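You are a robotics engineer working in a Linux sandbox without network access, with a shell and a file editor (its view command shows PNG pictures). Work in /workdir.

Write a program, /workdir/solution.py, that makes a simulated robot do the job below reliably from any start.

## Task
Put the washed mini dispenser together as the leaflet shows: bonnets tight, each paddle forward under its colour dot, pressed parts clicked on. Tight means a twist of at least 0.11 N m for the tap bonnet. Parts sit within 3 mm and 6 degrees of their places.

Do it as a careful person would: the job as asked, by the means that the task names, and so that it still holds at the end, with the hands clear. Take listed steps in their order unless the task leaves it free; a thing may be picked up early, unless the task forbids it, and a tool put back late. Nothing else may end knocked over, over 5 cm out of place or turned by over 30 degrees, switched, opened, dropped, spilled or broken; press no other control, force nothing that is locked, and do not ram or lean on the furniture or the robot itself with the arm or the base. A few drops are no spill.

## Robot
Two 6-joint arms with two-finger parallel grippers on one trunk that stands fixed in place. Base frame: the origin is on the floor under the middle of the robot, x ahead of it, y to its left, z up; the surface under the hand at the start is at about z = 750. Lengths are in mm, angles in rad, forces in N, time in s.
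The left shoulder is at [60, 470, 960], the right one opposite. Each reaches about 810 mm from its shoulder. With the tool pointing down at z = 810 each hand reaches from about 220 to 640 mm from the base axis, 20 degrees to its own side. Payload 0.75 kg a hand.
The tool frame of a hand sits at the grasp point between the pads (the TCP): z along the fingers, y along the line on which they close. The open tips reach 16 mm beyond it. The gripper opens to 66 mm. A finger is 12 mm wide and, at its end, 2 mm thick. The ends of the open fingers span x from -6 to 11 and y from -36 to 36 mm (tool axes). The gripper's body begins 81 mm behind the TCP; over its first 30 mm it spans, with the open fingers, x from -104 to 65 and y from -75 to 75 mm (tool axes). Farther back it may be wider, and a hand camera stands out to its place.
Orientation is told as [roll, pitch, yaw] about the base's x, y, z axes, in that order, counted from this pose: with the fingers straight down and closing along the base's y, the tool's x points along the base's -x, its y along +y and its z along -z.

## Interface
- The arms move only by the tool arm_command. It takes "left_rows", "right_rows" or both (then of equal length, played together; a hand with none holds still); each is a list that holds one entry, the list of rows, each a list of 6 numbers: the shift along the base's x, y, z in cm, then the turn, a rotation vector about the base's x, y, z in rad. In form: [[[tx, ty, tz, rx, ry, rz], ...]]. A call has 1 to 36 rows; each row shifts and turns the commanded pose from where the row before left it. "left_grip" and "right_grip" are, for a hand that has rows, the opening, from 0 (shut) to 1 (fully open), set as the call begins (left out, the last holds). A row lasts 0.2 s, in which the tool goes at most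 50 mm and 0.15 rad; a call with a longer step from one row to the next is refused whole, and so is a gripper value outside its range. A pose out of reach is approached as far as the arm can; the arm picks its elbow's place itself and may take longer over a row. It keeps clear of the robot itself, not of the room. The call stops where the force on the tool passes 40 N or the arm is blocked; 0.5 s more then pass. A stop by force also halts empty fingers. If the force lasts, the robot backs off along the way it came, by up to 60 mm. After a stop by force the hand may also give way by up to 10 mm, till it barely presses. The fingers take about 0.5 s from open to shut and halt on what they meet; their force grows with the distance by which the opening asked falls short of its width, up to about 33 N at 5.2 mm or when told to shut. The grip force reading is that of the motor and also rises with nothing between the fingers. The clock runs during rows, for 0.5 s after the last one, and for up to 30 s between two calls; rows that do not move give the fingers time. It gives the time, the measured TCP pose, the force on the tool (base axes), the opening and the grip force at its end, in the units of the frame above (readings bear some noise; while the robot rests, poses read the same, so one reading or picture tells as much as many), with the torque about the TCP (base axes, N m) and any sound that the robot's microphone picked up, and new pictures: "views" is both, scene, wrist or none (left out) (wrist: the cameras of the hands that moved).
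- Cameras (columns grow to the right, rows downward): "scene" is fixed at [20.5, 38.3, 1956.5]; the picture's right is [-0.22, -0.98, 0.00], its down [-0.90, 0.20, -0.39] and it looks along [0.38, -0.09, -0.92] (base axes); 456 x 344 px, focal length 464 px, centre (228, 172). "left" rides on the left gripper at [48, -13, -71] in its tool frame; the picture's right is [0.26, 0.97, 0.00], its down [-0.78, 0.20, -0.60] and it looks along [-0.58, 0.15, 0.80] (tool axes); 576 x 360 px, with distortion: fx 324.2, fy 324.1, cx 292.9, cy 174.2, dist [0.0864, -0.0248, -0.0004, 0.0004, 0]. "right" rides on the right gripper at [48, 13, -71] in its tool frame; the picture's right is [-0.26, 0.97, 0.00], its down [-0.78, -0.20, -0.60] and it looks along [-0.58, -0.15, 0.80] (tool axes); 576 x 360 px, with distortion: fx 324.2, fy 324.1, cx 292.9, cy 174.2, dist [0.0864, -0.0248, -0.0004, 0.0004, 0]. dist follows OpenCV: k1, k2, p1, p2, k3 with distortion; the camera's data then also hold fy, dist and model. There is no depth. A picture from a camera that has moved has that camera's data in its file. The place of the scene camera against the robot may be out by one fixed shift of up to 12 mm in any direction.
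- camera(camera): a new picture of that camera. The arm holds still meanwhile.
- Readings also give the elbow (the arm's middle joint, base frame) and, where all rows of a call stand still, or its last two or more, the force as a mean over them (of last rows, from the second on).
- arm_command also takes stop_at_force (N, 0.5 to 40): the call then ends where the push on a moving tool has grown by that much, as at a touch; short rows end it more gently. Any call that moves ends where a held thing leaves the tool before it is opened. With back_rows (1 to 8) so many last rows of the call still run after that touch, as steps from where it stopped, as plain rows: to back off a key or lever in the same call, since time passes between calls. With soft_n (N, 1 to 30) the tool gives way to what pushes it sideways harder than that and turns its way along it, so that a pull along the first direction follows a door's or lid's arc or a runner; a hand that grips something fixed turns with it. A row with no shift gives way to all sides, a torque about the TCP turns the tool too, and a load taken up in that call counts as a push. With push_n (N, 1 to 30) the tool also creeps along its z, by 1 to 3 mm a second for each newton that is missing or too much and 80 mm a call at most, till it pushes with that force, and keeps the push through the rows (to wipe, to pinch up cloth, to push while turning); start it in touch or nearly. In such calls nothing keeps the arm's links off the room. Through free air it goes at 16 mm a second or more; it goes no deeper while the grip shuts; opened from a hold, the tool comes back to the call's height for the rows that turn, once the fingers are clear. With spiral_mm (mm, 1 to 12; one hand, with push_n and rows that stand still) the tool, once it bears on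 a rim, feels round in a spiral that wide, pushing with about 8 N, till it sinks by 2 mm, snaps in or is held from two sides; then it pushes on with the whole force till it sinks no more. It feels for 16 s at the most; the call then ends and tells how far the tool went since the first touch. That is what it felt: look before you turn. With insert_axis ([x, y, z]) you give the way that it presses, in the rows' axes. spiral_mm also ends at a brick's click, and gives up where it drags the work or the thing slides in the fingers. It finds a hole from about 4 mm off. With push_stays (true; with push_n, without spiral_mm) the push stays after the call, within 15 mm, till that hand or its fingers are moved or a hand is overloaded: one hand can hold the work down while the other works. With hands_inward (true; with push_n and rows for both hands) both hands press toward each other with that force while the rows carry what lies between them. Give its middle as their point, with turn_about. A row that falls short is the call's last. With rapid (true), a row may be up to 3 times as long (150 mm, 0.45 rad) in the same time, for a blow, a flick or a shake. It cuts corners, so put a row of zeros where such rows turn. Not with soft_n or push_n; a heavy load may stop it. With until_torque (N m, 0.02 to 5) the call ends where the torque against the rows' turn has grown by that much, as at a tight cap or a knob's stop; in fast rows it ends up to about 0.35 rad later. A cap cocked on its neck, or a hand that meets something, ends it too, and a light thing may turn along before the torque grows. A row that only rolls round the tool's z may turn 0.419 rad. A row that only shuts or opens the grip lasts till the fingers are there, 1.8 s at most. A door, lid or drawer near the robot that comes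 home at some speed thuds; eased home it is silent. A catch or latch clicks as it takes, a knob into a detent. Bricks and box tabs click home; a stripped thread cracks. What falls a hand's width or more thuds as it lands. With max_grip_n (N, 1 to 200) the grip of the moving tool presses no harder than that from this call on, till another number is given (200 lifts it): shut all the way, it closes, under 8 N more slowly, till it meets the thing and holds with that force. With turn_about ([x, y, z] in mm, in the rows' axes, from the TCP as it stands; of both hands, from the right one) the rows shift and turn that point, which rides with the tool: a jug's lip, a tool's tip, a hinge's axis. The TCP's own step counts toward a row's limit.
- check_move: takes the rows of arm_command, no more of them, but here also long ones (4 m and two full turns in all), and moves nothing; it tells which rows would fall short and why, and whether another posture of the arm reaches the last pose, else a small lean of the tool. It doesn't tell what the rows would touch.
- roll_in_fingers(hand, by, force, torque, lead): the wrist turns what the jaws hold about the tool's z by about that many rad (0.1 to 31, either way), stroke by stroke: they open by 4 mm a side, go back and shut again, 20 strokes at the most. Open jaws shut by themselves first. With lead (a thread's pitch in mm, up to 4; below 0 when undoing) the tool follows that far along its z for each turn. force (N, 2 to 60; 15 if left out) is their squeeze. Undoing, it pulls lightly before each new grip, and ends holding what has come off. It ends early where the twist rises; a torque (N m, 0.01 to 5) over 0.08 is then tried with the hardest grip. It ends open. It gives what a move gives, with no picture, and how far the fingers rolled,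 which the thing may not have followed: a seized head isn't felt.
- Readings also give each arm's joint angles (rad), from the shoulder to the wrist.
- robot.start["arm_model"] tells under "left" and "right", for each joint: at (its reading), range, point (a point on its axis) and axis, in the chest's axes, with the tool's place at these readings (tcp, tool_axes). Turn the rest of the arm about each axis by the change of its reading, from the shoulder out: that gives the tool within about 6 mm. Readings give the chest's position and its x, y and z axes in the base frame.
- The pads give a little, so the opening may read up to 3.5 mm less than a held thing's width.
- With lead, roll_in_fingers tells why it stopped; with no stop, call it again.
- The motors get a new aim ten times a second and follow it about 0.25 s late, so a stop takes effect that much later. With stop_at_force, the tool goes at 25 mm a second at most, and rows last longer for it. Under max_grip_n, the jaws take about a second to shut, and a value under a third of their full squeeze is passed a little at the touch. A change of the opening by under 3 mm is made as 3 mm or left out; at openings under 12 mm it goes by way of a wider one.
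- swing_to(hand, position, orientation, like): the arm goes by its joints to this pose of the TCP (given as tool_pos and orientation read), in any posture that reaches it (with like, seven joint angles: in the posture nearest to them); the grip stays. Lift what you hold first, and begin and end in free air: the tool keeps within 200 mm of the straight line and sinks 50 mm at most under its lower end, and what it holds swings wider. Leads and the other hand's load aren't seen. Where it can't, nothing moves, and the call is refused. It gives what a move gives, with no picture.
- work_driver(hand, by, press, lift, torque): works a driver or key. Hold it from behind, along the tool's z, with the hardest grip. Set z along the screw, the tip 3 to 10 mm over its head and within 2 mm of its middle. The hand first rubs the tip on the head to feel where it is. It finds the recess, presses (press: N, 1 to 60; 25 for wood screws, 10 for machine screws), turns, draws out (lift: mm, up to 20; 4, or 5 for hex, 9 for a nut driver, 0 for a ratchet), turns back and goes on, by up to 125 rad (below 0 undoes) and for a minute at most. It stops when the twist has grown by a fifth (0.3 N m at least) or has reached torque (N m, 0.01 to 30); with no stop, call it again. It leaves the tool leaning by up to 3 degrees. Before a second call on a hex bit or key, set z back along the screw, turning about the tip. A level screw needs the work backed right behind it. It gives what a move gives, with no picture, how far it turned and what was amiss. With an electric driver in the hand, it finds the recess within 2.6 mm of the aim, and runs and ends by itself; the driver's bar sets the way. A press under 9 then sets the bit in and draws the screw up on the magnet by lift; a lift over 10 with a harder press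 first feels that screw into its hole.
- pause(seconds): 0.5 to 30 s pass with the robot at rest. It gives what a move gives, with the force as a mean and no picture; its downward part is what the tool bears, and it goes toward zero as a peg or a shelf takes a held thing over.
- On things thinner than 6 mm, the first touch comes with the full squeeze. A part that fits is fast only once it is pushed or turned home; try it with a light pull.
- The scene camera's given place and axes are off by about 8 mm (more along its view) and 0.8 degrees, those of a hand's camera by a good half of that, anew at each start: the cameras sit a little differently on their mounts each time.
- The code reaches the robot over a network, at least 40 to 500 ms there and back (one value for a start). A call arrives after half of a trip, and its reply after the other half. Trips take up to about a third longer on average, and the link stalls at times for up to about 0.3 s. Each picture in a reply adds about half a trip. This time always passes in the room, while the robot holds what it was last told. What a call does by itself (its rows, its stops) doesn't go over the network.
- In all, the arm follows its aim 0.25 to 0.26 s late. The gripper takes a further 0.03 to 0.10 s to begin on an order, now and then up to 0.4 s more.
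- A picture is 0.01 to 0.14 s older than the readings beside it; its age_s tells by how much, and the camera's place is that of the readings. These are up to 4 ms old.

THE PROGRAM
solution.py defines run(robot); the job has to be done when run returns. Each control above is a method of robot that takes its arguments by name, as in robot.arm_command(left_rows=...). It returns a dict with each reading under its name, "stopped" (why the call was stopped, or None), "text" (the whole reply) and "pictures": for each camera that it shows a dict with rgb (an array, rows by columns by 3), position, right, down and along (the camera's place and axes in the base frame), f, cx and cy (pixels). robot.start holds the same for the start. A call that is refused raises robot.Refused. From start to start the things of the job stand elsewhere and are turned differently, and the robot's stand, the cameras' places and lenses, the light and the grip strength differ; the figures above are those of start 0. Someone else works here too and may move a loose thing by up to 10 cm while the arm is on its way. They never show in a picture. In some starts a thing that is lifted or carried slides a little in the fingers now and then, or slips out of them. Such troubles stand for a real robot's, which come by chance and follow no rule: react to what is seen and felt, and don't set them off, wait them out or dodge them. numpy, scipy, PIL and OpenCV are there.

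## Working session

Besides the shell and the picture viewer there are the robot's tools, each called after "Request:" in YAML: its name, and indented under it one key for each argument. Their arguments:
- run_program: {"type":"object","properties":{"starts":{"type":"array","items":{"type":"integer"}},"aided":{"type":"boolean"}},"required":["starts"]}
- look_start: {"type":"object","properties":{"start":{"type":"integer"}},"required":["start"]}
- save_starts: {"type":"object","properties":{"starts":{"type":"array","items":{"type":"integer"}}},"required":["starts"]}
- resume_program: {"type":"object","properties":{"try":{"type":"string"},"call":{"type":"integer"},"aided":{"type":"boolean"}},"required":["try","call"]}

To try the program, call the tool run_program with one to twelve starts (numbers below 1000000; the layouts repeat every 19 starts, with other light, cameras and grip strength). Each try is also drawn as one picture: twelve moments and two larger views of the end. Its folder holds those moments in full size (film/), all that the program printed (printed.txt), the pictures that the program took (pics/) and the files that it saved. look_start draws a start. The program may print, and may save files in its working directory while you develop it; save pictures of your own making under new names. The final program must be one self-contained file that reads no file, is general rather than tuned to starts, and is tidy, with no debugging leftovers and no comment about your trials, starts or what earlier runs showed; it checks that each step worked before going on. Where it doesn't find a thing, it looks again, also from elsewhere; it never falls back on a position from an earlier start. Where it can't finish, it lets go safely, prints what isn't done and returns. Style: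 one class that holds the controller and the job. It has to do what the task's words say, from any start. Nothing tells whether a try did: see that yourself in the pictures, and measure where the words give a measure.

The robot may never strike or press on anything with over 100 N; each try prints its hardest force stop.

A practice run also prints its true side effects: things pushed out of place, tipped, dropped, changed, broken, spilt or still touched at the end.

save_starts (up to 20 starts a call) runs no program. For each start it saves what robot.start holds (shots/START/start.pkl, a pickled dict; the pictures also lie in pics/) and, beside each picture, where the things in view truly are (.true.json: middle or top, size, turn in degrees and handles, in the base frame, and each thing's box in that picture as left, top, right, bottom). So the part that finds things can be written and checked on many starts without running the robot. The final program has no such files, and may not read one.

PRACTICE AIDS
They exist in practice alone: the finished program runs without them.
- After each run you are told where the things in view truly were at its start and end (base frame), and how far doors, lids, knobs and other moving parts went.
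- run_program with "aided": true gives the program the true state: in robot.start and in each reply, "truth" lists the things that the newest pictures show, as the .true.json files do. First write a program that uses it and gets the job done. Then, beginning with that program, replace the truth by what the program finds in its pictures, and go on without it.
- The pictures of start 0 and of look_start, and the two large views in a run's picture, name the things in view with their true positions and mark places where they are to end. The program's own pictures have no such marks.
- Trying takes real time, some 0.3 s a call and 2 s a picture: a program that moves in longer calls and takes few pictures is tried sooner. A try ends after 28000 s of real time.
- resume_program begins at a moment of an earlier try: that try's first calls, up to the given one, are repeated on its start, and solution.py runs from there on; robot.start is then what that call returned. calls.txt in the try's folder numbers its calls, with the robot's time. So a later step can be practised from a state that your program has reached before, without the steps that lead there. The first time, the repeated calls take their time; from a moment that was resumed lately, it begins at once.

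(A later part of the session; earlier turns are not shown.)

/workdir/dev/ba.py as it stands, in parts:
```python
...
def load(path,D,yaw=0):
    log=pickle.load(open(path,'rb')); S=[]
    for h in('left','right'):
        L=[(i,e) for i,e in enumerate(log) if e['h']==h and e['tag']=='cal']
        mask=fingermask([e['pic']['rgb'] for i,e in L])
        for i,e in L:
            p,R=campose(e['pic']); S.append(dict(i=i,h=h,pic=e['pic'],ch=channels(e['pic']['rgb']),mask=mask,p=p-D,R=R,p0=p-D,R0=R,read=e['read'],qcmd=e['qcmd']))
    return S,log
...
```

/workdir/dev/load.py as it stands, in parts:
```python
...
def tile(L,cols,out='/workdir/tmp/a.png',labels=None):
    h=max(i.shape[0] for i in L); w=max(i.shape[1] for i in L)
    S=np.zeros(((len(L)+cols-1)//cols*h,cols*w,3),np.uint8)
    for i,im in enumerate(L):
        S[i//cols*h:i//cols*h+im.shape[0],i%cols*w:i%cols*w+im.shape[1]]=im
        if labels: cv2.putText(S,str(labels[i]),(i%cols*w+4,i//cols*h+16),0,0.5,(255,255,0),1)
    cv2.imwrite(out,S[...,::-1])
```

```bash
cd /workdir; cat src/c_vis.py src/d_est.py
```

```text
# ---------------------------------------------------------------- pictures

CONTRAST = np.array([[0.33, 0.33, 0.33], [1.0, -1.0, 0.0], [-0.4, -0.4, 0.8]], np.float32)


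def prepare(picture):
    """A picture with what the matching needs: smooth colours, and how they change at two scales."""
    rgb = picture["rgb"].astype(np.float32)
    view = Record(rgb=rgb, smooth=cv2.GaussianBlur(rgb, (0, 0), 0.6), dist=np.array(picture["dist"], float),
                  focal=np.array([picture["f"], picture["fy"]]), centre=np.array([picture["cx"], picture["cy"]]),
                  free=np.zeros(rgb.shape[:2], np.uint8), changes={})
    view.free[3:-3, 3:-3] = 1
    for blur in (1.2, 2.5):
        colours = cv2.GaussianBlur(np.log(rgb + 15), (0, 0), blur) @ CONTRAST.T
        dy, dx = np.gradient(colours * 2.5 * blur, axis=(0, 1))
        view.changes[blur] = np.dstack([(dx * dx - dy * dy).sum(2), 2 * (dx * dy).sum(2)])
    return view


def project(view, points):
    """Pixels of points given in the camera's frame."""
    flat = points[..., :2] / np.maximum(points[..., 2:], 1.0)
    r2 = np.minimum((flat ** 2).sum(-1, keepdims=True), 2.0)
    return flat * (1 + view.dist[0] * r2 + view.dist[1] * r2 * r2) * view.focal + view.centre


def sight(view, pixel):
    """The direction, in the camera's frame, that a pixel sees."""
    flat = (np.asarray(pixel, float) - view.centre) / view.focal
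    for _ in range(5):
        flat = flat + (pixel - project(view, np.r_[flat, 1.0])) / view.focal
    return unit(np.r_[flat, 1.0])


def lookup(image, pixels):
    column = np.clip(pixels[..., 0] + 0.5, 0, image.shape[1] - 1).astype(int)
    return image[np.clip(pixels[..., 1] + 0.5, 0, image.shape[0] - 1).astype(int), column]


def hidden(points, faces, slack=1.2):
    """Which points lie behind one of the triangles; all in the camera's frame."""
    if not len(points):
        return np.zeros(0, bool)
    faces = faces[(np.linalg.det(faces) < -1e-3) & (faces[:, :, 2].max(1) > 1)]
    flat, corners = points[:, :2] / points[:, 2:], faces[:, :, :2] / np.maximum(faces[:, :, 2:], 1e-3)
    faces = faces[((corners.max(1) > flat.min(0)) & (corners.min(1) < flat.max(0))).all(1)]
    shares = inv(faces.swapaxes(1, 2)).astype(np.float32) @ points.T.astype(np.float32)
    return ((shares.min(1) > -1e-5) & (shares.sum(1) > 1 + slack / norm(points, axis=1))).any(0)


def outline(view, shape, pose, blockers=(), count=300, spacing=3.0):
    """Points on the edges of a model that should show, and their directions; pose and result in the camera's frame."""
    start, end, before, after = shape.edges.swapaxes(0, 1)
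    toward = inv(pose)[:3, 3] - start
    first, second = (toward * before).sum(1) > 0, (toward * after).sum(1) > 0
    convex = (np.cross(before, after) * (end - start)).sum(1) > 0
    shown = np.where(first == second, first & shape.sharp, convex)
    start, end = carried(pose, start[shown]), carried(pose, end[shown])
    ahead = (start[:, 2] > 20) & (end[:, 2] > 20)
    start, end = start[ahead], end[ahead]
    length = np.r_[0, np.cumsum(np.minimum(norm(project(view, end) - project(view, start), axis=1), 300))]
    spacing = max(spacing, length[-1] / count / 2)
    where = np.interp(np.arange(spacing / 2, length[-1], spacing), length, np.arange(len(length)))
    index = where.astype(int)
    points = start[index] + (where - index)[:, None] * (end - start)[index]
    keep = lookup(view.free, project(view, points)) > 0
    keep[keep] = ~hidden(points[keep], np.concatenate([carried(pose, shape.faces), *blockers]))
    return points[keep], unit(end - start)[index][keep]


def across(view, points, directions):
    """Pixels of edge points, and the directions across the edge there."""
    pixels = project(view, points)
    along = unit(project(view, points + 0.1 * directions) - pixels)
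    return pixels, along[:, ::-1] * [-1, 1]


def edginess(view, pixels, normals, blur):
    """From 0 to 1, how clearly the picture has an edge of that direction at those pixels."""
    doubled = np.c_[normals[:, 0] ** 2 - normals[:, 1] ** 2, 2 * normals[:, 0] * normals[:, 1]].astype(np.float32)
    change = lookup(view.changes[blur], pixels)
    size = np.sqrt(np.hypot(change[..., 0], change[..., 1])) + 1e-6
    agreement = np.maximum((change * doubled).sum(-1) / size ** 2, 0)
    return np.where(lookup(view.free, pixels) > 0, agreement ** 2 * size / (size + 0.12), 0.12)


def nearest_edges(view, pixels, normals, reach):
    """How far along each normal the best edge lies, and its contrast."""
    steps = np.arange(-reach - 1, reach + 1.01, 0.5)
    sideways = normals[:, None, None, ::-1] * [-1, 1] * np.array([-1.0, 0.0, 1.0])[:, None]
    line = pixels[:, None] + steps[:, None] * normals[:, None]
    grid = (line[:, :, None] + sideways).reshape(len(pixels), -1, 2).astype(np.float32)
    colours = cv2.remap(view.smooth, grid, None, cv2.INTER_CUBIC).reshape(len(pixels), -1, 3, 3).mean(2)
    contrast = norm((colours[:, 2:] - colours[:, :-2]) @ CONTRAST.T, axis=2) / (colours.mean((1, 2)) + 15)[:, None]
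    low, middle, high = contrast[:, :-2], contrast[:, 1:-1], contrast[:, 2:]
    peak = (middle >= low) & (middle >= high) & (lookup(view.free, line[:, 2:-2]) > 0)
    merit = peak * np.sqrt(middle) * np.exp(-0.5 * (steps[2:-2] / (0.7 * reach)) ** 2)
    best = np.arange(len(pixels)), merit.argmax(1)
    fine = 0.25 * (low - high)[best] / np.minimum((low - 2 * middle + high)[best], -1e-9)
    return steps[2:-2][best[1]] + np.clip(fine, -0.5, 0.5), (middle * peak)[best]


def pixel_slopes(view, points, pose):
    """How the pixels of a model's points move with a step of its pose."""
    by_point = np.stack([(project(view, points + 0.01 * axis) - project(view, points)) / 0.01 for axis in np.eye(3)], -1)
    return np.concatenate([by_point, np.cross((points - pose[:3, 3])[:, None], by_point)], -1)


def match(view, shape, guess, doubt, blockers=()):
    """Fits a model to the picture, from a guess of its pose in the camera's frame and that guess's covariance.

    Gives the step from the guess, its covariance, and the share of the outline that the picture bears out.
    """
    step, random, root = np.zeros(6), np.random.default_rng(0), np.linalg.cholesky(doubt)
    points, directions = outline(view, shape, guess, blockers, count=150)
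    if len(points) < 12:
        return None
    pixels, normals = across(view, points, directions)
    moves = pixel_slopes(view, points, guess) @ root
    spread, tries = np.sqrt(np.median((moves ** 2).sum((1, 2)))), np.zeros((1, 6))
    for width in (w for w in (1.3, 0.5, 0.25, 0.12, 0.06) if w * spread > 0.7):
        tries = np.vstack([tries, tries[random.integers(len(tries), size=1500)] + width * random.normal(size=(1500, 6))])
        places = pixels + (tries @ moves.reshape(-1, 6).T).reshape(len(tries), -1, 2)
        merit = edginess(view, places, normals, 2.5 if width * spread > 3 else 1.2).mean(1)
        tries = tries[np.argsort(0.004 * (tries ** 2).sum(1) - merit)[:12]]
        step = root @ tries[0]
    for reach in (4.0, 3.0, 2.0, 1.5):
        pose = nudged(guess, step)
        points, directions = outline(view, shape, pose, blockers)
        if len(points) < 12:
            return None
        pixels, normals = across(view, points, directions)
        gap, contrast = nearest_edges(view, pixels, normals, reach)
        rows = np.einsum("ni,nij->nj", normals, pixel_slopes(view, points, pose))
        trust = contrast ** 2 / (contrast ** 2 + 0.04 ** 2) * min(1.0, 60 / len(points)) / 0.6 ** 2
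        target = gap + rows @ step
        for _ in range(4):
            weight = trust / (1 + ((target - rows @ step) / (0.3 * reach)) ** 2)
            cover = inv(inv(doubt) + rows.T @ (rows * weight[:, None]))
            step = cover @ rows.T @ (weight * target)
    found = (np.abs(target - rows @ step) < 1.0) & (contrast > 0.02)
    return Record(step=step, cover=cover, share=found.mean(), count=len(points), surprise=norm(inv(root) @ step))


# ---------------------------------------------------------------- the controller and the job

ARM_DOUBT = np.r_[np.array([1.2, 0.7, 0.5, 2.5, 1.8, 2.2]) * DEG, 7, 7, 3]
WOBBLE = np.r_[[0.5] * 3, [0.12 * DEG] * 3]  # what the arm's error model leaves over; it changes with the posture
MOUNT_DOUBT = np.r_[[4.0] * 3, [0.5 * DEG] * 3]


def doubts(xy, z, tilt, yaw):
    return np.array([xy, xy, z, tilt * DEG, tilt * DEG, yaw * DEG])


class Assembler:
    def __init__(self, robot):
        self.robot, self.reply = robot, robot.start
        self.state, self.cover, self.things = np.zeros(0), np.zeros((0, 0)), []
        self.left, self.right = self.add_arm("left"), self.add_arm("right")
        self.dispenser = self.add_thing("dispenser", dispenser_model())
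        self.spare = self.add_unknowns(doubts(0.1, 0.1, 0.05, 0.05))

    # ------------------------------------------------------------ the filter

    def add_unknowns(self, doubt):
        index = len(self.state) + np.arange(len(doubt))
        self.state, self.cover = np.pad(self.state, (0, len(doubt))), np.pad(self.cover, (0, len(doubt)))
        self.cover[index, index] = np.square(doubt)
        return index

    def add_arm(self, name):
        arm = Record(name=name, parent=None, anchor=None, index=self.add_unknowns(np.r_[ARM_DOUBT, 3, 3, 3, WOBBLE[3:]]),
                     joints=inverse(self.read_tool(name)), width=self.reply[name + "_gripper_width"])
        self.state[arm.index[8]] = -8.0  # the arms hang a little lower than they read
        arm.aim, arm.trend = arm.joints.copy(), np.zeros(6)
        arm.camera = Record(parent=arm, index=self.add_unknowns(MOUNT_DOUBT),
                            anchor=inv(self.read_tool(name)) @ self.read_camera(name, self.reply["pictures"][name]))
        return arm

    def add_thing(self, name, shape):
        thing = Record(name=name, shape=shape, parent=None, anchor=None, index=self.add_unknowns(np.ones(6)))
        self.things.append(thing)
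        return thing

    def read_tool(self, name):
        pose = frame(self.reply[name + "_tool_pos"] - SHOULDER[name])
        pose[:3, :3] = Rotation.from_euler("xyz", self.reply[name + "_orientation"]).as_matrix() * [-1, 1, -1]
        return pose

    @staticmethod
    def read_camera(name, picture):
        axes = Rotation.from_matrix(np.array([picture["right"], picture["down"], picture["along"]]).T)
        return frame(picture["position"] - SHOULDER[name], axes.as_rotvec())

    def put(self, thing, pose, doubt, parent=None):
        """Starts a thing's estimate anew, at a pose in its parent's frame."""
        thing.anchor, thing.parent = pose, parent
        self.state[thing.index] = self.cover[thing.index] = self.cover[:, thing.index] = 0
        self.loosen(thing, doubt)

    def loosen(self, thing, doubt):
        self.cover[thing.index, thing.index] += np.square(doubt)

    def note_joints(self, arm, joints):
        """Takes a new reading; the farther the arm went, the less is known of its wobble."""
        kept, index = np.exp(-norm(joints - arm.joints) / 0.5), arm.index[9:]
        self.state[index] *= kept
        self.cover[index] *= kept
        self.cover[:, index] *= kept
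        self.cover[index, index] += (1 - kept ** 2) * WOBBLE ** 2
        arm.joints = joints

    def where(self, thing, state=None):
        """The true pose of an arm's tool, a camera or a thing."""
        own = (self.state if state is None else state)[thing.index]
        if thing.anchor is None:
            return nudged(forward(thing.joints + own[:6])[0], own[9:] + np.r_[SHOULDER[thing.name] + own[6:9], 0, 0, 0])
        pose = nudged(thing.anchor, own)
        return pose if thing.parent is None else self.where(thing.parent, state) @ pose

    def seen_from(self, camera, thing):
        """A thing's pose in a camera's frame, and how that changes with the filter's state."""
        index, links = set(), [camera, thing]
        for link in links:
            index.update(link.index)
            links += [link.parent] if link.parent else []
        index = sorted(index)

        def relative(values):
            state = self.state.copy()
            state[index] = values
            return inv(self.where(camera, state)) @ self.where(thing, state)

        pose, jacobian = relative(self.state[index]), np.zeros((6, len(self.state)))
        jacobian[:, index] = slopes(lambda values: step_to(pose, relative(values)), self.state[index])
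        return pose, jacobian

    def learn(self, view, thing, fitter):
        """Lets the fitter correct a thing's expected pose in a picture, and spreads that over the filter's state."""
        self.note_joints(view.arm, view.joints)
        guess, jacobian = self.seen_from(view.arm.camera, thing)
        doubt = jacobian @ self.cover @ jacobian.T + np.diag(doubts(0.03, 0.03, 0.02, 0.02) ** 2)
        fit = fitter(guess, doubt)
        if fit:
            gain = self.cover @ jacobian.T @ inv(doubt)
            change = gain @ fit.step
            self.state += change
            self.state += gain @ step_to(inv(self.where(view.arm.camera)) @ self.where(thing), nudged(guess, fit.step))
            self.cover += np.diag((0.03 * change) ** 2) - gain @ (doubt - fit.cover) @ gain.T
            self.cover = (self.cover + self.cover.T) / 2
        return fit

    def observe(self, view, thing, least=0.55):
        """Whether a thing shows where it is expected; if so, its estimate and the arm's get better."""
        def fitter(guess, doubt):
            fit = self.last_fit = match(view, thing.shape, guess, doubt, self.blockers(view, thing))
            return fit if fit and fit.share > least and fit.surprise < 6 else None
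        return self.learn(view, thing, fitter) is not None

    def blockers(self, view, but):
        if but.parent is view.arm:
            return []
        into = inv(self.where(view.arm.camera))
        return [carried(into @ self.where(thing), thing.shape.faces) for thing in self.things
                if thing is not but and thing.anchor is not None]

    # ------------------------------------------------------------ looking

    def take_view(self, arm, picture):
        view = prepare(picture)
        view.arm, view.joints = arm, inverse(self.read_camera(arm.name, picture) @ inv(arm.camera.anchor))
        self.note_joints(arm, view.joints)
        return view

    def snap(self, arm):
        view = self.take_view(arm, self.robot.camera(camera=arm.name)["pictures"][arm.name])
        self.mask_fingers(view)
        return view

    def mask_fingers(self, view):
        into = inv(self.where(view.arm.camera)) @ self.where(view.arm)
        for side in (1, -1):
            corners = carried(into, finger(view.arm.width, side, 0.8).faces).reshape(-1, 3)
            cv2.fillConvexPoly(view.free, cv2.convexHull(project(view, corners[corners[:, 2] > 3]).astype(np.int32)), 0)

    def calibrate_camera(self, view):
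        """The fingers in a picture tell how the camera sits on the hand."""
        fingers = Record(parent=view.arm, anchor=np.eye(4), index=self.spare, shape=finger_edges(view.arm.width))
        return self.observe(view, fingers)
```

```bash
cd /workdir; cat src/e_mov.py src/f_fnd.py; cat dev/devkit.py dev/mk.sh
```

```text
    # ------------------------------------------------------------ moving

    def joints_for(self, arm, poses):
        """The joint readings at which the tool truly has this pose, or these."""
        own = self.state[arm.index]
        return inverse(frame(-SHOULDER[arm.name] - own[6:9] - own[9:12]) @ poses) - own[:6]

    def call(self, arm, control, **arguments):
        """One of the robot's controls, with its readings taken in."""
        self.reply = getattr(self.robot, control)(**arguments)
        self.note_joints(arm, inverse(self.read_tool(arm.name)))
        arm.width = self.reply[arm.name + "_gripper_width"]
        return self.reply

    def send(self, arm, steps, grip=None, **options):
        rows = (np.array(steps) * [0.1, 0.1, 0.1, 1, 1, 1]).tolist()
        if grip is not None:
            options[arm.name + "_grip"] = grip / 66
        return self.call(arm, "arm_command", **{arm.name + "_rows": [rows]}, **options)

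    def follow(self, arm, path, pace=32.0, rest=3, **options):
        """Goes through rows of joint angles, each joint commanded ahead by its play. False if it was stopped."""
        aims, before, start = [arm.aim], arm.joints, arm.joints
        for joints in path:
            moving = np.abs(joints - before) > 2e-4
            trend = np.where(moving, np.sign(joints - before), arm.trend)
            if (PLAY * (trend != arm.trend)).max() > 0.006:
                aims.append(np.where(moving, before + 0.8 * trend * PLAY, aims[-1]))
            aims.append(np.where(moving, joints + trend * PLAY, aims[-1]))
            before, arm.trend = joints, trend
        steps = []
        for first, last in zip(aims, aims[1:]):
            poses = forward(np.linspace(first, last, 9))[0]
            span = 8 * max(norm(step_to(a, b).reshape(2, 3), axis=1) @ [1, 60] for a, b in zip(poses, poses[1:]))
            count = int(max(span / pace, norm(last - first) / 0.13)) + 1
            shares = np.linspace(0, 1, count + 1)
            if last is aims[-1] and span > 6:
                shares = np.r_[shares[:-1], 1 - np.array([0.4, 0.12, 0]) / count]
            poses = forward(first + shares[:, None] * (last - first))[0]
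            steps += [step_to(a, b) for a, b in zip(poses, poses[1:])]
        steps, stopped = steps + [np.zeros(6)] * rest, None
        for at in range(0, len(steps), 36):
            stopped = stopped or self.send(arm, steps[at:at + 36], **options)["stopped"]
        trailing = arm.joints + arm.trend * PLAY
        arm.aim = np.where(np.abs(arm.joints - start) > 1e-3, trailing, np.clip(aims[-1], arm.joints - PLAY, arm.joints + PLAY))
        return not stopped

    def settle(self, arm, goal, point=(0, 0, 0), within=0.3):
        """Brings a point of the tool to where the goal pose has it; the stiff joints rather rest than turn back."""
        spot, weights = frame(point), np.array([1, 1, 0.5, 50, 50, 30])
        for _ in range(8):
            here = self.where(arm) @ spot
            error = step_to(here, goal @ spot) * weights
            if norm(error[:3]) < within and norm(error[3:]) < 2.5 * within:
                return True
            angles = arm.joints + self.state[arm.index[:6]]
            origin = forward(angles)[0] @ spot
            rows = slopes(lambda q: step_to(origin, forward(q)[0] @ spot), angles) * weights[:, None]
            change, stiffness = np.zeros(6), np.full(6, 10.0)
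            for _ in range(3):
                stiffness[(change * arm.trend < 0) & (np.abs(change) < 0.3 * PLAY) & (PLAY > 0.006)] = 1e4
                change = np.linalg.solve(rows.T @ rows + np.diag(stiffness ** 2), rows.T @ error)
            if not self.follow(arm, [arm.joints + change]):
                break
        return False

    def grip(self, arm, width, **options):
        return self.send(arm, np.zeros((1, 6)), grip=width, **options)

    # ------------------------------------------------------------ planning

    def obstacles(self, arm, but=()):
        """All that the arm has to keep off, as a tree of points."""
        other = self.left if arm is self.right else self.right
        points = [carried(self.where(thing), thing.shape.points) for thing in self.things
                  if thing.anchor is not None and thing.parent is not arm and not any(thing is b for b in but)]
        return cKDTree(np.vstack(points + [carried(self.where(other), PALM_POINTS)]), balanced_tree=False)

    def clearances(self, arm, joints, tree, width, load=None):
        """For each row of joint angles, the room to spare round the arm and its load; negative where out of reach."""
        own = self.state[arm.index]
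        base = SHOULDER[arm.name] + own[6:9]
        tools, elbows = forward(joints + own[:6])
        points, gaps = hand_points(width, nudged(arm.camera.anchor, self.state[arm.camera.index]))
        if load is not None:
            points, gaps = np.vstack([points, load]), np.r_[gaps, np.zeros(len(load))]
        points = carried(tools, points) + base
        wrists = tools[:, :3, 3] - HAND * tools[:, :3, 2]
        forearms = np.linspace(elbows, wrists, 8).swapaxes(0, 1) + base
        room = np.minimum(tree.query(points, distance_upper_bound=25)[0], points[..., 2] - TABLE) - gaps
        room = np.minimum(room.min(1), tree.query(forearms, distance_upper_bound=70)[0].min(1) - 50)
        return np.where(((joints > JOINT_LOW) & (joints < JOINT_HIGH)).all(1), np.minimum(room, 20), -99)

    def load_of(self, arm):
        held = [thing for thing in self.things if thing.parent is arm]
        if held:
            points = held[0].shape.points
            return carried(inv(self.where(arm)) @ self.where(held[0]), points[::len(points) // 500 + 1])

    def route(self, arm, goal):
        """A clear way by the joints to these joint angles, going up and back as far as needed, or None."""
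        tree, load, start = self.obstacles(arm), self.load_of(arm), arm.joints

        def vias(joints):
            tool = forward(joints)[0]
            back = -unit(tool[:3, 3] * [1, 1, 0])
            return [joints] + [np.clip(inverse(frame(up * UP + draw * back) @ tool), JOINT_LOW + 0.03, JOINT_HIGH - 0.03)
                               for up, draw in ((50, 0), (50, 50), (120, 20), (110, 110), (200, 70), (320, 150))]

        def length(a, b):
            return norm((b - a) * [550, 550, 350, 120, 200, 60])

        spare = self.clearances(arm, np.clip([start, goal], JOINT_LOW + 1e-3, JOINT_HIGH - 1e-3), tree, arm.width, load)
        known = {}

        def clear(a, b):
            key = a.tobytes(), b.tobytes()
            if key not in known and length(a, b) > 1:
                way = np.clip(np.linspace(a, b, int(length(a, b) / 18) + 3)[1:], JOINT_LOW + 1e-3, JOINT_HIGH - 1e-3)
                need = [min(15, spare[0] - 1 + 0.1 * length(q, start), spare[1] - 1 + 0.1 * length(q, goal)) for q in way]
                known[key] = (self.clearances(arm, way, tree, arm.width, load) >= need).all()
            return known.get(key, True)

        ways = [[start, out, back, goal] for out, back in product(vias(start), vias(goal))]
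        for way in sorted(ways, key=lambda w: sum(map(length, w, w[1:]))):
            if all(map(clear, way, way[1:])):
                return [b for a, b in zip(way, way[1:]) if length(a, b) > 1] or [goal]
        return None

    def travel(self, arm, goal, **options):
        way = self.route(arm, goal)
        return way is not None and self.follow(arm, way, **options)

    def glide(self, arm, goal, **options):
        """Takes the tool to a pose along a straight line."""
        here = self.where(arm)
        step = step_to(here, goal)
        shares = np.linspace(0, 1, int(max(norm(step[:3]) / 20, norm(step[3:]) / 0.1)) + 2)
        path = self.joints_for(arm, np.array([nudged(here, share * step) for share in shares]))
        return self.follow(arm, np.clip(path[1:] - path[0] + arm.joints, JOINT_LOW - 0.1, JOINT_HIGH + 0.03), **options)

    def viewpoint(self, arm, target, distance, slope, azimuth, low=0.15):
        """The tool pose from which the camera sees the target between the open fingers, low by that share."""
        mount = inv(self.where(arm)) @ self.where(arm.camera)
        ray = mount[:3, :3] @ unit(np.array([0.05 if arm is self.left else -0.05, -low, 1.0]))
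        tool = tool_axes(azimuth, 0) @ spun(np.arctan2(ray[1], -ray[0]))
        tool = frame(turn=np.cross(UP, spun(azimuth)[:3, 0]) * (slope - np.arcsin(ray[2]))) @ tool
        tool[:3, 3] = target - tool[:3, :3] @ (mount[:3, 3] + distance * ray)
        return tool

    def look(self, arm, target, distance, slope, swing=0.0, low=0.15):
        """A picture of a place from about that far, that steep, and swung that far from the shoulder's side; or None."""
        azimuth, tree = heading(target - SHOULDER[arm.name]) + swing, self.obstacles(arm)
        changes = sorted(product((0, 25, 50, 90, 140), (0, -8, 8, -16, -26), (0, 15, -15, 35, -35)),
                         key=lambda c: c[0] / 3 + abs(c[1]) + abs(c[2]) / 2)
        poses = [self.viewpoint(arm, target, distance + more, slope + steeper * DEG, azimuth + aside * DEG, low)
                 for more, steeper, aside in changes]
        for joints in self.joints_for(arm, np.array(poses)):
            if self.clearances(arm, joints[None], tree, arm.width, self.load_of(arm))[0] > 12 and self.travel(arm, joints):
                return self.snap(arm)
        return None

    def park(self, arm):
        side = np.sign(SHOULDER[arm.name][1])
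        return self.travel(arm, self.joints_for(arm, frame((300, 450 * side, 1080)) @ tool_axes(0, 0.2)))

    # ------------------------------------------------------------ finding things

    def on_level(self, view, pixel, height):
        """Where a pixel's line of sight meets a level."""
        camera = self.where(view.arm.camera)
        ray = camera[:3, :3] @ sight(view, pixel)
        return camera[:3, 3] + ray * (height - camera[2, 3]) / min(ray[2], -0.02)

    def spot_dispenser(self, view):
        """Looks for the red dot with the blue dot beside it, and for the rest of the dispenser round them."""
        tint, dots = np.log(view.smooth + 10), np.array(list(DOTS.values()))
        blobs = []
        for strength in (tint[..., 0] - tint[..., 1], tint[..., 2] - tint[..., 0]):
            _, _, stats, centres = cv2.connectedComponentsWithStats(np.uint8(strength > 0.4) & view.free)
            blobs.append(centres[(stats[:, 4] > 25) & (stats[:, 4] < 1200)])
        for pixels in product(*blobs):
            red, blue = (self.on_level(view, pixel, TABLE + dots[0, 2]) for pixel in pixels)
            yaw = heading(red - blue) - np.pi / 2
            if abs(norm(red - blue) / norm(dots[0] - dots[1]) - 1) > 0.3 or abs(yaw) > 0.8:
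                continue

            def through_dots(guess, doubt):
                points = carried(guess, dots)
                rows = pixel_slopes(view, points, guess).reshape(4, 6)
                cover = inv(inv(doubt) + rows.T @ rows)
                return Record(step=cover @ rows.T @ (pixels - project(view, points)).ravel(), cover=cover)

            before = self.state.copy(), self.cover.copy()
            self.put(self.dispenser, frame((red + blue) / 2, yaw * UP) @ frame(-dots.mean(0)), doubts(60, 0.01, 0.01, 15))
            self.learn(view, self.dispenser, through_dots)
            if self.observe(view, self.dispenser, least=0.75):
                return True
            (self.state, self.cover), self.dispenser.anchor = before, None
        return False

    def find_dispenser(self, arm):
        for y, azimuth in ((-75, 0), (-75, -0.3), (-75, 0.3), (-220, 0), (40, 0)):
            pose = self.viewpoint(arm, np.array([200, y, 1150]), 0, 35 * DEG, azimuth, low=0.3)
            if self.travel(arm, self.joints_for(arm, pose)) and self.spot_dispenser(self.snap(arm)):
                return True
        return False

    def calibrate(self, arm, swings):
        """Pictures of the dispenser from several postures tell the arm's errors."""
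        seen = 0
        for spot, distance, slope, swing in swings:
            view = self.look(arm, carried(self.where(self.dispenser), spot), distance, slope * DEG, swing * DEG)
            seen += view is not None and self.observe(view, self.dispenser)
        return seen


import pickle, time, traceback, os
np.set_printoptions(linewidth=200, suppress=True, precision=2)
DG = np.array([1, 1, 1, 57.3, 57.3, 57.3])


class Counted:
    def __init__(s, robot):
        s.robot, s.start, s.Refused, s.n, s.calls, s.truth, s.owner = robot, robot.start, robot.Refused, 0, [], {}, None
        s.note(robot.start)

    def note(s, r):
        for t in r.get('truth') or []:
            L = s.truth.setdefault(t['name'], [])
            L[:] = [u for u in L if np.linalg.norm(np.subtract(u['centre'], t['centre'])) > 12 and t['name'] in ('tap spring', 'tap plunger', 'tap bonnet', 'parts tray')][-3:] + [t]

    def __getattr__(s, name):
        f = getattr(s.robot, name)
        def g(**kw):
            t = time.time(); r = f(**kw); s.n += 1; s.note(r)
            s.calls.append(dict(n=s.n, name=name, kw=kw, real=time.time() - t, reply={k: v for k, v in r.items() if k != 'pictures'}))
            return r
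        return g


class Dev(Assembler):
    def __init__(s, robot):
        s.pics = []; s.tag = ''; s.t0 = time.time(); s.lines = open('dev.txt', 'w')
        super().__init__(Counted(robot))

    def log(s, *a):
        print(f"[{s.robot.n} {time.time()-s.t0:.0f}s]", *a, file=s.lines, flush=True)

    def take_view(s, arm, picture):
        v = super().take_view(arm, picture); v.no = len(s.pics)
        s.pics.append(dict(tag=s.tag, h=arm.name, pic=picture, n=s.robot.n, width=arm.width, joints=v.joints, cam=s.where(arm.camera), tool=s.where(arm), fits=[],
                           things={t.name: s.where(t) for t in s.things if t.anchor is not None}, truth=s.robot.calls[-1]['reply'].get('truth') if s.robot.calls else None))
        return v

    def observe(s, view, thing, *a, **k):
        ok = super().observe(view, thing, *a, **k); f = s.last_fit; name = getattr(thing, 'name', 'fingers')
        s.log('pic', view.no, view.arm.name, name, 'OK' if ok else 'NO', f and f"share {f.share:.2f} n {f.count} surprise {f.surprise:.1f} step {f.step*DG}")
        s.pics[view.no]['fits'].append((name, ok, inv(s.where(view.arm.camera)) @ s.where(thing)))
        s.pics[view.no]['cam'] = s.where(view.arm.camera); s.pics[view.no]['tool'] = s.where(view.arm)
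        return ok

    def checkpoint(s, name):
        d = {k: v for k, v in vars(s).items() if k not in ('robot', 'pics', 'lines', 't0', 'last_fit')}
        pickle.dump(d, open(f'cp_{s.robot.n}.pkl', 'wb')); s.log('CHECKPOINT', name, s.robot.n)

    def dump(s):
        pickle.dump(dict(pics=s.pics, calls=s.robot.calls, start=s.robot.start), open('log.pkl', 'wb'))


def run(robot):
    if globals().get('RESUME'):
        j = Dev.__new__(Dev); j.pics = []; j.t0 = time.time(); j.lines = open('dev.txt', 'w'); j.robot = Counted(robot)
        vars(j).update(pickle.load(open('/workdir/runs/' + RESUME + '.pkl', 'rb'))); j.robot.n = int(RESUME.split('_')[-1])
    else:
        j = Dev(robot)
    try:
        experiment(j)
    except Exception:
        traceback.print_exc(); j.log(traceback.format_exc())
    j.dump(); print('calls', j.robot.n, 'pics', len(j.pics), 'real', round(time.time() - j.t0))
#!/bin/bash
cd /workdir; cat src/[a-y]_*.py dev/devkit.py dev/$1.py > solution.py; python3 -c "import solution"
```

```bash
cd /workdir; cat dev/load.py dev/sfit.py dev/m1.py dev/m2.py dev/m3.py dev/x1.py; ls runs start0 start0/pics shots/0 shots/0/pics; cat shots/0/pics/*scene*.true.json | head -c 5000
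```

```text
import sys,glob,pickle,time,os
os.environ.setdefault('OMP_NUM_THREADS','1')
sys.path.insert(0,'/workdir/dev')
SRC=''.join(open(f).read() for f in sorted(glob.glob('/workdir/src/[a-y]_*.py')))
open('/workdir/tmp/all.py','w').write(SRC)
exec(compile(SRC,'/workdir/tmp/all.py','exec'))
np.set_printoptions(linewidth=200,suppress=True,precision=2)
DG=np.array([1,1,1,57.3,57.3,57.3])
def overlay(view,items,box=None,scale=2,rot=True,gain=True,dots=True):
    """items: (shape, pose in camera, blockers)"""
    im=view.rgb.copy()
    if box is None: box=(0,0,576,360)
    x0,y0,x1,y1=[int(v) for v in box]; x0=max(x0,0);y0=max(y0,0)
    im=im[y0:y1,x0:x1]
    if gain: im=255*np.clip(im/np.percentile(im,99.7),0,1)**0.85
    fr=view.free[y0:y1,x0:x1]; im[(fr==0)&(cv2.dilate(fr,np.ones((3,3)))>0)]=(255,160,0)
    im=cv2.resize(im.astype(np.uint8),None,fx=scale,fy=scale,interpolation=cv2.INTER_CUBIC)
    for sh,T,bl in items:
        P,_=outline(view,sh,T,bl,count=900,spacing=max(7/scale,1.2))
        for u in project(view,P): cv2.circle(im,np.int32(((u-[x0,y0]+.5)*scale-.5)*16),13,(255,0,255),-1,cv2.LINE_AA,4)
    return np.ascontiguousarray(im[::-1,::-1]) if rot else im
def zoom(view,sh,T,bl=(),size=380,pad=1.25,show=True):
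    u=project(view,carried(T,sh.points)); c=(u.min(0)+u.max(0))/2; h=max((u.max(0)-u.min(0)).max()/2*pad,14)
    return overlay(view,[(sh,T,bl)] if show else [],(*(c-h),*(c+h)),size/(2*h))
def tile(L,cols,out='/workdir/tmp/a.png',labels=None):
    h=max(i.shape[0] for i in L); w=max(i.shape[1] for i in L)
    S=np.zeros(((len(L)+cols-1)//cols*h,cols*w,3),np.uint8)
    for i,im in enumerate(L):
        S[i//cols*h:i//cols*h+im.shape[0],i%cols*w:i%cols*w+im.shape[1]]=im
        if labels: cv2.putText(S,str(labels[i]),(i%cols*w+4,i//cols*h+16),0,0.5,(255,255,0),1)
    cv2.imwrite(out,S[...,::-1])
exec(open('/workdir/dev/load.py').read())
_o=SRC[SRC.index('def outline'):SRC.index('def across')].replace('def outline','def outline2').replace('return points[keep], unit(end - start)[index][keep]','return points[keep], unit(end - start)[index][keep], np.nonzero(shown)[0][ahead][index][keep], (where-index)[keep]')
exec(_o)
def quick(*solids,spacing=0):
    return Record(**{key: np.concatenate([vars(solid)[key] for solid in solids]) for key in vars(solids[0])})
def corr(view,shape,T,bl,reach):
    P,d,idx,fr=outline2(view,shape,T,bl,count=500,spacing=2)
    if len(P)<5: return None
    px,n=across(view,P,d); gap,c=nearest_edges(view,px,n,reach)
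    return Record(P=P,n=n,gap=gap,w=c**2/(c**2+.04**2),idx=idx,fr=fr,px=px)
def shape_rows(view,c,T,shapes):
    out=[]
    for s in shapes:
        e=s.edges[c.idx]; X=e[:,0]+c.fr[:,None]*(e[:,1]-e[:,0])
        out.append(((project(view,carried(T,X))-c.px)*c.n).sum(1)/1e-3)
    return np.array(out).T
exec(open('/workdir/dev/load.py').read())
def views(path='/workdir/runs/004_start0/log.pkl'):
    log=pickle.load(open(path,'rb'))
    j=Assembler(Record(start=pickle.load(open('/workdir/runs/005_start0/log.pkl','rb'))[0]['start']))
    j.put(j.dispenser,frame((501,-90,750)),doubts(.1,.1,.01,.01)); s,c=pickle.load(open('/workdir/dev/cal0.pkl','rb'))
    n=len(s); j.state[:n]=s; j.cover[:n,:n]=c
    V=[]
    for i,e in enumerate(log):
        arm=getattr(j,e['h']); v=j.take_view(arm,e['pic']); j.mask_fingers(v)
        if i<10: f=j.observe(v,j.dispenser); print(i,f and (f.share,f.count,f.step*DG))
        v.T=j.where(arm.camera); v.i=i; V.append(v)
    return j,V
if __name__=='__main__':
    j,V=views()
    sh=j.dispenser.shape
    import re
    src=SRC[SRC.index('def dispenser_model'):SRC.index('return model(*solids, spacing=4.0)')+40].split('\n\n\n')[0].replace(', **UNSEEN','').replace(', marks=(4,), contour=False','').replace('marks=(5,), contour=False','')
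    exec(src); sh=dispenser_model(); D=frame((501,-90,750))
    tile([overlay(V[i],[(sh,inv(V[i].T)@D,())],b,2.2) for i,b in((3,(160,0,510,330)),(7,(160,20,510,350)),(8,(100,20,400,330)),(9,(100,0,400,330)))],2)
    pickle.dump([(v.T,v.free) for v in V],open('/workdir/dev/v4.pkl','wb'))
exec(open('/workdir/dev/sfit.py').read())
g=dict(kx=40,kr=61.8,kz=227.7,pr=5,pz=168,px=40,fz=150,bx=100,by=-77,br=5,bz=239,tx=-90.9,ty=48.3,tz=165.7,ti=9.5,to=12.7,dx=-45.3,dy=48.3,dz=204.5,dr=6.7,
   flz=138,flr=15,flx=-48,ry=76.7,rz=14.2,rx=-123,panely=66,panelz=184,panelx=-45,fx=-125.5,fzz=3)
def line(a,b,n): return Record(faces=np.zeros((0,3,3)),edges=np.array([[a,b,n,n]],float),sharp=np.ones(1,bool))
def build(g):
    g=Record(**g)
    S=[lathe([(0, 0), (24, 0, 61, 76), (24, 220, 61, 76), (17, g.kz, 61, 76), (g.kr, g.kz), (g.kr, 158), (54, g.fz),(0,g.fz)], (g.kx,0, 0), sides=64, marks=(4,), contour=False),
       lathe([(0,g.fz),(g.pr,g.fz),(g.pr,g.pz),(0,g.pz)],(g.px,0,0),marks=(2,)),
       lathe([(0, 228), (g.br, 228), (g.br, g.bz), (0, g.bz)], (g.bx,g.by, 0), marks=(2,)),
       block((-125.5, -87, 0), (-45, 87, 3), **UNSEEN), block((-60, -87, 0), (-44, 87, 30), **UNSEEN)]
    for s in(1,-1):
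        S+=[lathe([(0, 113), (4.5, 113), (6, 127), (g.to, 133),(g.to,134),(0,134)], (g.tx, s*g.ty, 0),**UNSEEN),
            lathe([(0,134), (g.to, 134), (g.to, g.tz), (g.ti, g.tz), (g.ti, 135), (0, 135)], (g.tx, s*g.ty, 0),marks=(3,)),
            lathe([(0, 0), (15, 0), (15, 3), (8, 3), (8, 36), (0, 36)], (-45, s*g.ty, g.flz), FACING, **UNSEEN),
            lathe([(0, -.3), (g.dr, -.3), (g.dr, 0), (0, 0)], (g.dx,s*g.dy,g.dz), FACING, marks=(2,), contour=False),
            block((-123, s * 79.7 - 3, 0), (-60, s * 79.7 + 3, 14), **UNSEEN),
            line((-120,s*g.ry,g.rz),(-64,s*g.ry,g.rz),(0,-s,0)),line((g.panelx,s*g.panely,40),(g.panelx,s*g.panely,180),(-1,0,0))]
    S+=[line((g.panelx,-62,g.panelz),(g.panelx,62,g.panelz),(-1,0,0))]
    return quick(*S)
V=[];JJ=[]
for st,D,paths in((0,(501,-90,750),('005_start0','004_start0')),(11,(451,-90,750),('005_start11',))):
    start=pickle.load(open(f'/workdir/runs/005_start{st}/log.pkl','rb'))[0]['start']
    j=Assembler(Record(start=start)); j.put(j.dispenser,frame(D),doubts(.01,.01,.01,.01 if st==0 else .5))
    for arm in(j.right,j.left): j.calibrate_camera(j.take_view(arm,start['pictures'][arm.name]))
    j.x0,j.P0=j.state.copy(),j.cover.copy(); j.o=len(JJ)*len(j.state); JJ.append(j)
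    for p in paths:
        for i,e in enumerate(pickle.load(open(f'/workdir/runs/{p}/log.pkl','rb'))):
            if (p[:3]=='005' and e['tag']!='cal') or (p[:3]=='004' and i>9): continue
            arm=getattr(j,e['h']); v=j.take_view(arm,e['pic']); j.mask_fingers(v); j.observe(v,j.dispenser); v.q=arm.joints; v.j=j; v.wob=np.zeros(6); v.tag=(p,i); v.changes=None; V.append(v)
names=[k for k in g if k not in('fz','flz','flr','flx','rx','fx','fzz')]
n0=len(JJ[0].state); N=2*n0+len(names)
def rel(v):
    j=v.j; v.arm.joints=v.q; j.state[v.arm.index[9:]]=v.wob
    return j.seen_from(v.arm.camera,j.dispenser)
for reach in (6,5,4,3,3,2,2,1.5,1.5):
    sh=build(g); shs=[build({**g,k:g[k]+1e-3}) for k in names]
    H=np.zeros((N,N)); b=np.zeros(N); H[2*n0:,2*n0:]+=np.eye(len(names))*.05; keep=[]; rr=[]
    for j in JJ:
        for a in(j.left,j.right): j.state[a.index[9:]]=0
        s=slice(j.o,j.o+n0); I=inv(j.P0); H[s,s]+=I; b[s]+=I@(j.x0-j.state)
    for v in V:
        T,J=rel(v); c=corr(v,sh,T,(),reach)
        if c is None: keep.append(None); continue
        R=np.einsum("ni,nij->nj",c.n,pixel_slopes(v,c.P,T))@J; B=R[:,v.arm.index[9:]].copy(); R[:,v.arm.index[9:]]=0
        A=np.zeros((len(R),N)); A[:,v.j.o:v.j.o+n0]=R; A[:,2*n0:]=shape_rows(v,c,T,shs)
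        w=c.w/(1+(c.gap/(.3*reach))**2)*min(1,60/len(R))/.4**2; rr.append(np.abs(c.gap))
        iB=inv(B.T@(w[:,None]*B)+np.diag(WOBBLE**-2)); bB=B.T@(w*c.gap)-v.wob/WOBBLE**2; HAB=A.T@(w[:,None]*B)
        H+=A.T@(w[:,None]*A)-HAB@iB@HAB.T; b+=A.T@(w*c.gap)-HAB@iB@bB; keep.append((iB,bB,HAB))
    d=np.linalg.solve(H,b)
    for j in JJ: j.state+=d[j.o:j.o+n0]
    for k,x in zip(names,d[2*n0:]): g[k]+=x
    for v,k in zip(V,keep):
        if k: v.wob=v.wob+k[0]@(k[1]-k[2].T@d)
    print(reach,np.median(np.concatenate(rr)).round(2),np.std([v.wob for v in V],0)*DG)
sd=np.sqrt(np.diag(inv(H)))[2*n0:]
print({k:(round(float(g[k]),2),round(float(s),2)) for k,s in zip(names,sd)})
for j in JJ:
    for arm in(j.right,j.left): print(j.state[arm.index[:6]]*57.3,j.state[arm.index[6:9]],j.state[arm.camera.index]*DG)
W={v.tag[1]:v for v in V if v.tag[0]=='004_start0'}; sh=build(g)
tile([overlay(W[i],[(sh,rel(W[i])[0],())],b,2.2) for i,b in((3,(160,0,510,330)),(7,(160,20,510,350)),(8,(100,20,400,330)),(9,(100,0,400,330)))],2)
j=JJ[0]
for a in(j.left,j.right): j.state[a.index[9:]]=0
pickle.dump((j.state,j.cover),open('/workdir/dev/cal0.pkl','wb'))
exec(open('/workdir/dev/m1.py').read().split("if __name__")[0])
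j,V=views()
def blade(top,th):
    return None
P={}
P['plunger']=(model(lathe([(0,0),(9,0),(9,11),(3,11),(3,52),(0,52)])),[(343,-273,754),(405,-273,754)],(10,11,15))
P['spring']=(model(lathe([(5.5,1),(5.5,0),(7,0),(7,18),(5.5,18),(5.5,1)])),[(343,-323,754)],(10,11,15))
P['bonnet']=(model(lathe([(0,0),(16.5,0),(16.5,26),(4,26),(4,22),(0,22)])),[(343,-379,754)],(10,11,14))
P['collar']=(model(lathe([(0,0),(30,0),(60,25),(60,38),(78,38),(78,42),(72,48),(58,48),(54,30),(25,4),(9,4),(9,20),(0,20)],sides=48)),[(400,160,754)],(9,18,19))
P['spike']=(model(lathe([(0,0),(13.5,0),(13.5,16),(9,16),(9,30),(6,36),(0,39)])),[(395,295,754)],(19,20))
P['filter']=(model(lathe([(0,0),(10,0),(10,19),(7,20),(0,20)])),[(505,285,754)],(20,21))
L=[];lab=[]
for k,(sh,ps,vs) in P.items():
    for i in vs:
        T=inv(V[i].T)@frame(ps[0]); L.append(zoom(V[i],sh,T,size=380)); lab.append(f'{k} {i}')
tile(L,4,labels=lab)
def experiment(j):
    try: print('files', os.getcwd(), os.listdir('/workdir')[:4])
    except Exception as e: print('no files', e)
    R, L = j.right, j.left
    for arm in (R, L): j.calibrate_camera(j.take_view(arm, j.reply['pictures'][arm.name]))
    j.log('park', j.park(L))
    j.log('find', j.find_dispenser(R), j.where(j.dispenser)[:3, 3])
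    j.calibrate(R, [((-30, 0, 200), 290, 45, -10), ((-30, 0, 200), 250, 55, 15), ((-70, 0, 170), 220, 30, -45), ((-70, 0, 170), 220, 45, 15), ((-70, 0, 150), 230, 60, -30), ((0, 0, 200), 250, 60, -25)])
    j.log(j.state[R.index[:6]] * 57.3, j.state[R.index[6:9]], j.state[R.camera.index] * DG, j.where(j.dispenser)[:3, 3])
    D = j.where(j.dispenser); tr = lambda n, i=0: np.array(sorted(j.robot.truth[n], key=lambda t: t['centre'])[i]['centre'])
    # servo test
    for spot, az, lean in (((-130, -48, 215), 0.2, 0.2), ((-170, 30, 60), 0.6, 0.3), ((-170, -200, 90), 0.3, 0), ((40, 0, 290), 0.7, 0.5)):
        goal = frame(carried(D, spot)) @ tool_axes(az, lean)
        ok = j.travel(R, j.joints_for(R, raised(goal, 30))); j.log('travel', ok, step_to(j.where(R), raised(goal, 30)) * DG)
        for h in (12, 3):
            j.glide(R, raised(goal, h)); j.log(' glide', step_to(j.where(R), raised(goal, h)) * DG)
        n = j.robot.n; ok = j.settle(R, raised(goal, 2)); j.log(' settle', ok, j.robot.n - n, step_to(j.where(R), raised(goal, 2)) * DG)
        j.glide(R, raised(goal, -10)); j.log(' down', step_to(j.where(R), raised(goal, -10)) * DG)
        j.glide(R, raised(goal, 10)); j.log(' up', step_to(j.where(R), raised(goal, 10)) * DG)
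    j.put(j.add_thing('wall', model(block((120, -600, 0), (130, -110, 270)), block((-200, -460, 0), (120, -130, 50)), block((-200, 130, 0), (120, 500, 50)), spacing=10.0)), D, doubts(.1, .1, .1, .1))
    def shoot(arm, tag, p, views):
        j.tag = tag
        for d, s, w in views:
            v = j.look(arm, np.array(p, float), d, s * DEG, w * DEG)
            if v is None: j.log('no view', tag, d, s, w)
    W = j.things[-1]; W.shape.faces = W.shape.faces[:0]
    shoot(R, 'tank', carried(D, (40, 0, 165)), [(200, 68, 0), (200, 65, -35)])
    shoot(R, 'boss', carried(D, (100, -76, 232)), [(140, 40, 0), (150, 25, -20), (150, 50, 20)])
    shoot(R, 'bay', carried(D, (-90, 0, 10)), [(220, 55, -35), (200, 35, -30), (200, 40, 25)])
    shoot(R, 'plunger', (360, -300, 770), [(170, 25, -20), (150, 45, 20), (160, 70, -30)])
    shoot(R, 'bonnet', (350, -379, 765), [(160, 25, 0), (150, 50, 40)])
    shoot(R, 'paddle', (375, -467, 765), [(170, 25, 60), (170, 28, -70), (160, 50, 45), (160, 55, -45), (170, 80, 0)])
    shoot(R, 'grille', (477, -385, 770), [(190, 28, 55), (200, 55, 0), (200, 70, 50), (200, 40, -45)])
    shoot(R, 'pan', (563, -385, 770), [(200, 60, 0), (200, 45, 35), (200, 45, -45)])
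    j.park(R)
    j.calibrate(L, [((-30, 0, 200), 300, 45, 20), ((-70, 0, 170), 230, 30, 35), ((-70, 0, 170), 230, 50, 5), ((-70, 0, 150), 230, 55, 40)])
    shoot(L, 'collar', (400, 160, 780), [(220, 22, 30), (200, 60, 20), (200, 40, -10), (200, 80, 50)])
    shoot(L, 'spike', (395, 295, 772), [(150, 25, 20), (150, 55, -30)])
    shoot(L, 'filter', (505, 285, 765), [(160, 35, 20), (150, 65, -30)])
    shoot(L, 'baffle', (534, 372, 770), [(200, 24, 0), (180, 30, 50), (180, 55, -30)])
    # one hand seen by the other
    j.tag = 'hand'
    for az in (0.0, 1.57):
        j.travel(R, j.joints_for(R, frame((310, -20, 990)) @ tool_axes(az, 0)))
        shoot(L, 'hand', (310, -20, 1060), [(300, 15, 0)])
runs:
002_start1
003_start0
004_start0
005_start0
005_start11
006_start6
007_start6
008_start0
009_start0
010_start0

shots/0:
pics
start.pkl

shots/0/pics:
000_left.json
000_left.png
000_left.true.json
000_right.json
000_right.png
000_right.true.json
000_scene.json
000_scene.png
000_scene.true.json

start0:
pics

start0/pics:
000_left.json
000_left.png
000_right.json
000_right.png
000_scene.json
000_scene.png
{"time_s": 0.0, "things": [{"name": "mini dispenser", "centre": [501.0, -90.0, 870.0], "size": [200.0, 251.0, 239.0], "yaw": -90.0, "tilt": 0, "foot_top_z": [750.0, 989.0], "box": [187, 91, 279, 225]}, {"name": "bottle collar", "centre": [400.0, 160.0, 778.0], "size": [156.0, 156.0, 48.0], "yaw": -90.0, "tilt": 0, "foot_top_z": [754.0, 802.0], "box": [120, 197, 171, 256]}, {"name": "tap plunger", "centre": [343.0, -273.0, 780.0], "size": [18.0, 18.0, 52.0], "yaw": -90.0, "tilt": 0, "foot_top_z": [754.0, 806.0], "box": [311, 209, 319, 219]}, {"name": "tap spring", "centre": [343.0, -323.0, 763.0], "size": [14.0, 14.0, 18.0], "yaw": -90.0, "tilt": 0, "foot_top_z": [754.0, 772.0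]}, {"name": "tap plunger", "centre": [405.0, -273.0, 780.0], "size": [18.0, 18.0, 52.0], "yaw": -90.0, "tilt": 0, "foot_top_z": [754.0, 806.0], "box": [305, 187, 312, 197]}, {"name": "tap spring", "centre": [405.0, -323.0, 763.0], "size": [14.0, 14.0, 18.0], "yaw": -90.0, "tilt": 0, "foot_top_z": [754.0, 772.0]}, {"name": "drip pan", "centre": [563.0, -385.0, 766.0], "size": [150.0, 58.0, 24.0], "yaw": -90.0, "tilt": 0, "foot_top_z": [754.0, 778.0], "box": [303, 120, 359, 150]}, {"name": "drip grille", "centre": [477.0, -385.0, 769.0], "size": [141.0, 49.0, 14.0], "yaw": -90.0, "tilt": 0, "foot_top_z": [762.0, 776.0], "box": [313, 151, 366, 175]}, {"name": "tank baffle", "centre": [534.0, 372.0, 770.0], "size": [96.0, 96.0, 35.0], "yaw": 73.0, "tilt": 3, "foot_top_z": [748.0, 791.0], "box": [49, 182, 84, 216]}, {"name": "bottle spike", "centre": [395.0, 295.0, 773.0], "size": [27.0, 27.0, 39.0], "yaw": -90.0, "tilt": 0, "foot_top_z": [754.0, 793.0], "box": [95, 236, 107, 248]}, {"name": "air filter", "centre": [505.0, 285.0, 764.0], "size": [20.0, 20.0, 20.0], "yaw": -90.0, "tilt": 0, "foot_top_z": [754.0, 774.0], "box": [96, 198, 105, 207]}, {"name": "tap bonnet", "centre": [343.0, -379.0, 767.0], "size": [33.0, 33.0, 26.0], "yaw": -90.0, "tilt": 0, "foot_top_z": [754.0, 780.0], "box": [346, 199, 360, 213]}, {"name": "red paddle", "centre": [375.0, -437.0, 764.0], "size": [28.0, 57.0, 20.0], "yaw": -90.0, "tilt": 0, "foot_top_z": [754.0, 774.0], "box": [363, 180, 376, 202]}, {"name": "tap bonnet", "centre": [405.0, -379.0, 767.0], "size": [33.0, 33.0, 26.0], "yaw": -90.0, "tilt": 0, "foot_top_z": [754.0, 780.0], "box": [339, 178, 353, 192]}, {"name": "blue paddle", "centre": [375.0, -497.0, 764.0], "size": [28.0, 57.0, 20.0], "yaw": -90.0, "tilt": 0, "foot_top_z": [754.0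, 774.0], "box": [383, 176, 397, 197]}, {"name": "parts tray", "centre": [455.0, 205.0, 756.0], "size": [290.0, 300.0, 12.0], "yaw": -90.0, "tilt": 0, "foot_top_z": [750.0, 762.0], "box": [73, 154, 195, 272]}]}
```

View /workdir/start0/pics/000_scene.png

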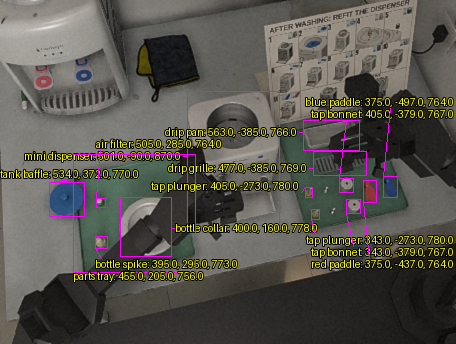

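```bash
cd /workdir; cat > dev/s1.py <<'E'
exec(open('/workdir/dev/load.py').read())
log=pickle.load(open(sys.argv[1] if sys.argv[1].endswith('pkl') else f'/workdir/runs/{sys.argv[1]}/log.pkl','rb'))
P=log['pics']
idx=[int(a) for a in sys.argv[2].split(',')] if ',' in sys.argv[2] else list(range(*[int(a) for a in sys.argv[2].split(':')]))
cols=int(sys.argv[3]) if len(sys.argv)>3 else 3
L=[]
for i in idx:
    im=P[i]['pic']['rgb'].astype(np.float32); im=255*np.clip(im/np.percentile(im,99.7),0,1)**0.85
    L.append(np.ascontiguousarray(im.astype(np.uint8)[::-1,::-1]))
tile(L,cols,labels=[f"{i} {P[i]['tag']} n{P[i]['n']}" for i in idx])
E
python3 dev/s1.py 008_start0 17:26 3
```

```text
(no output)
```

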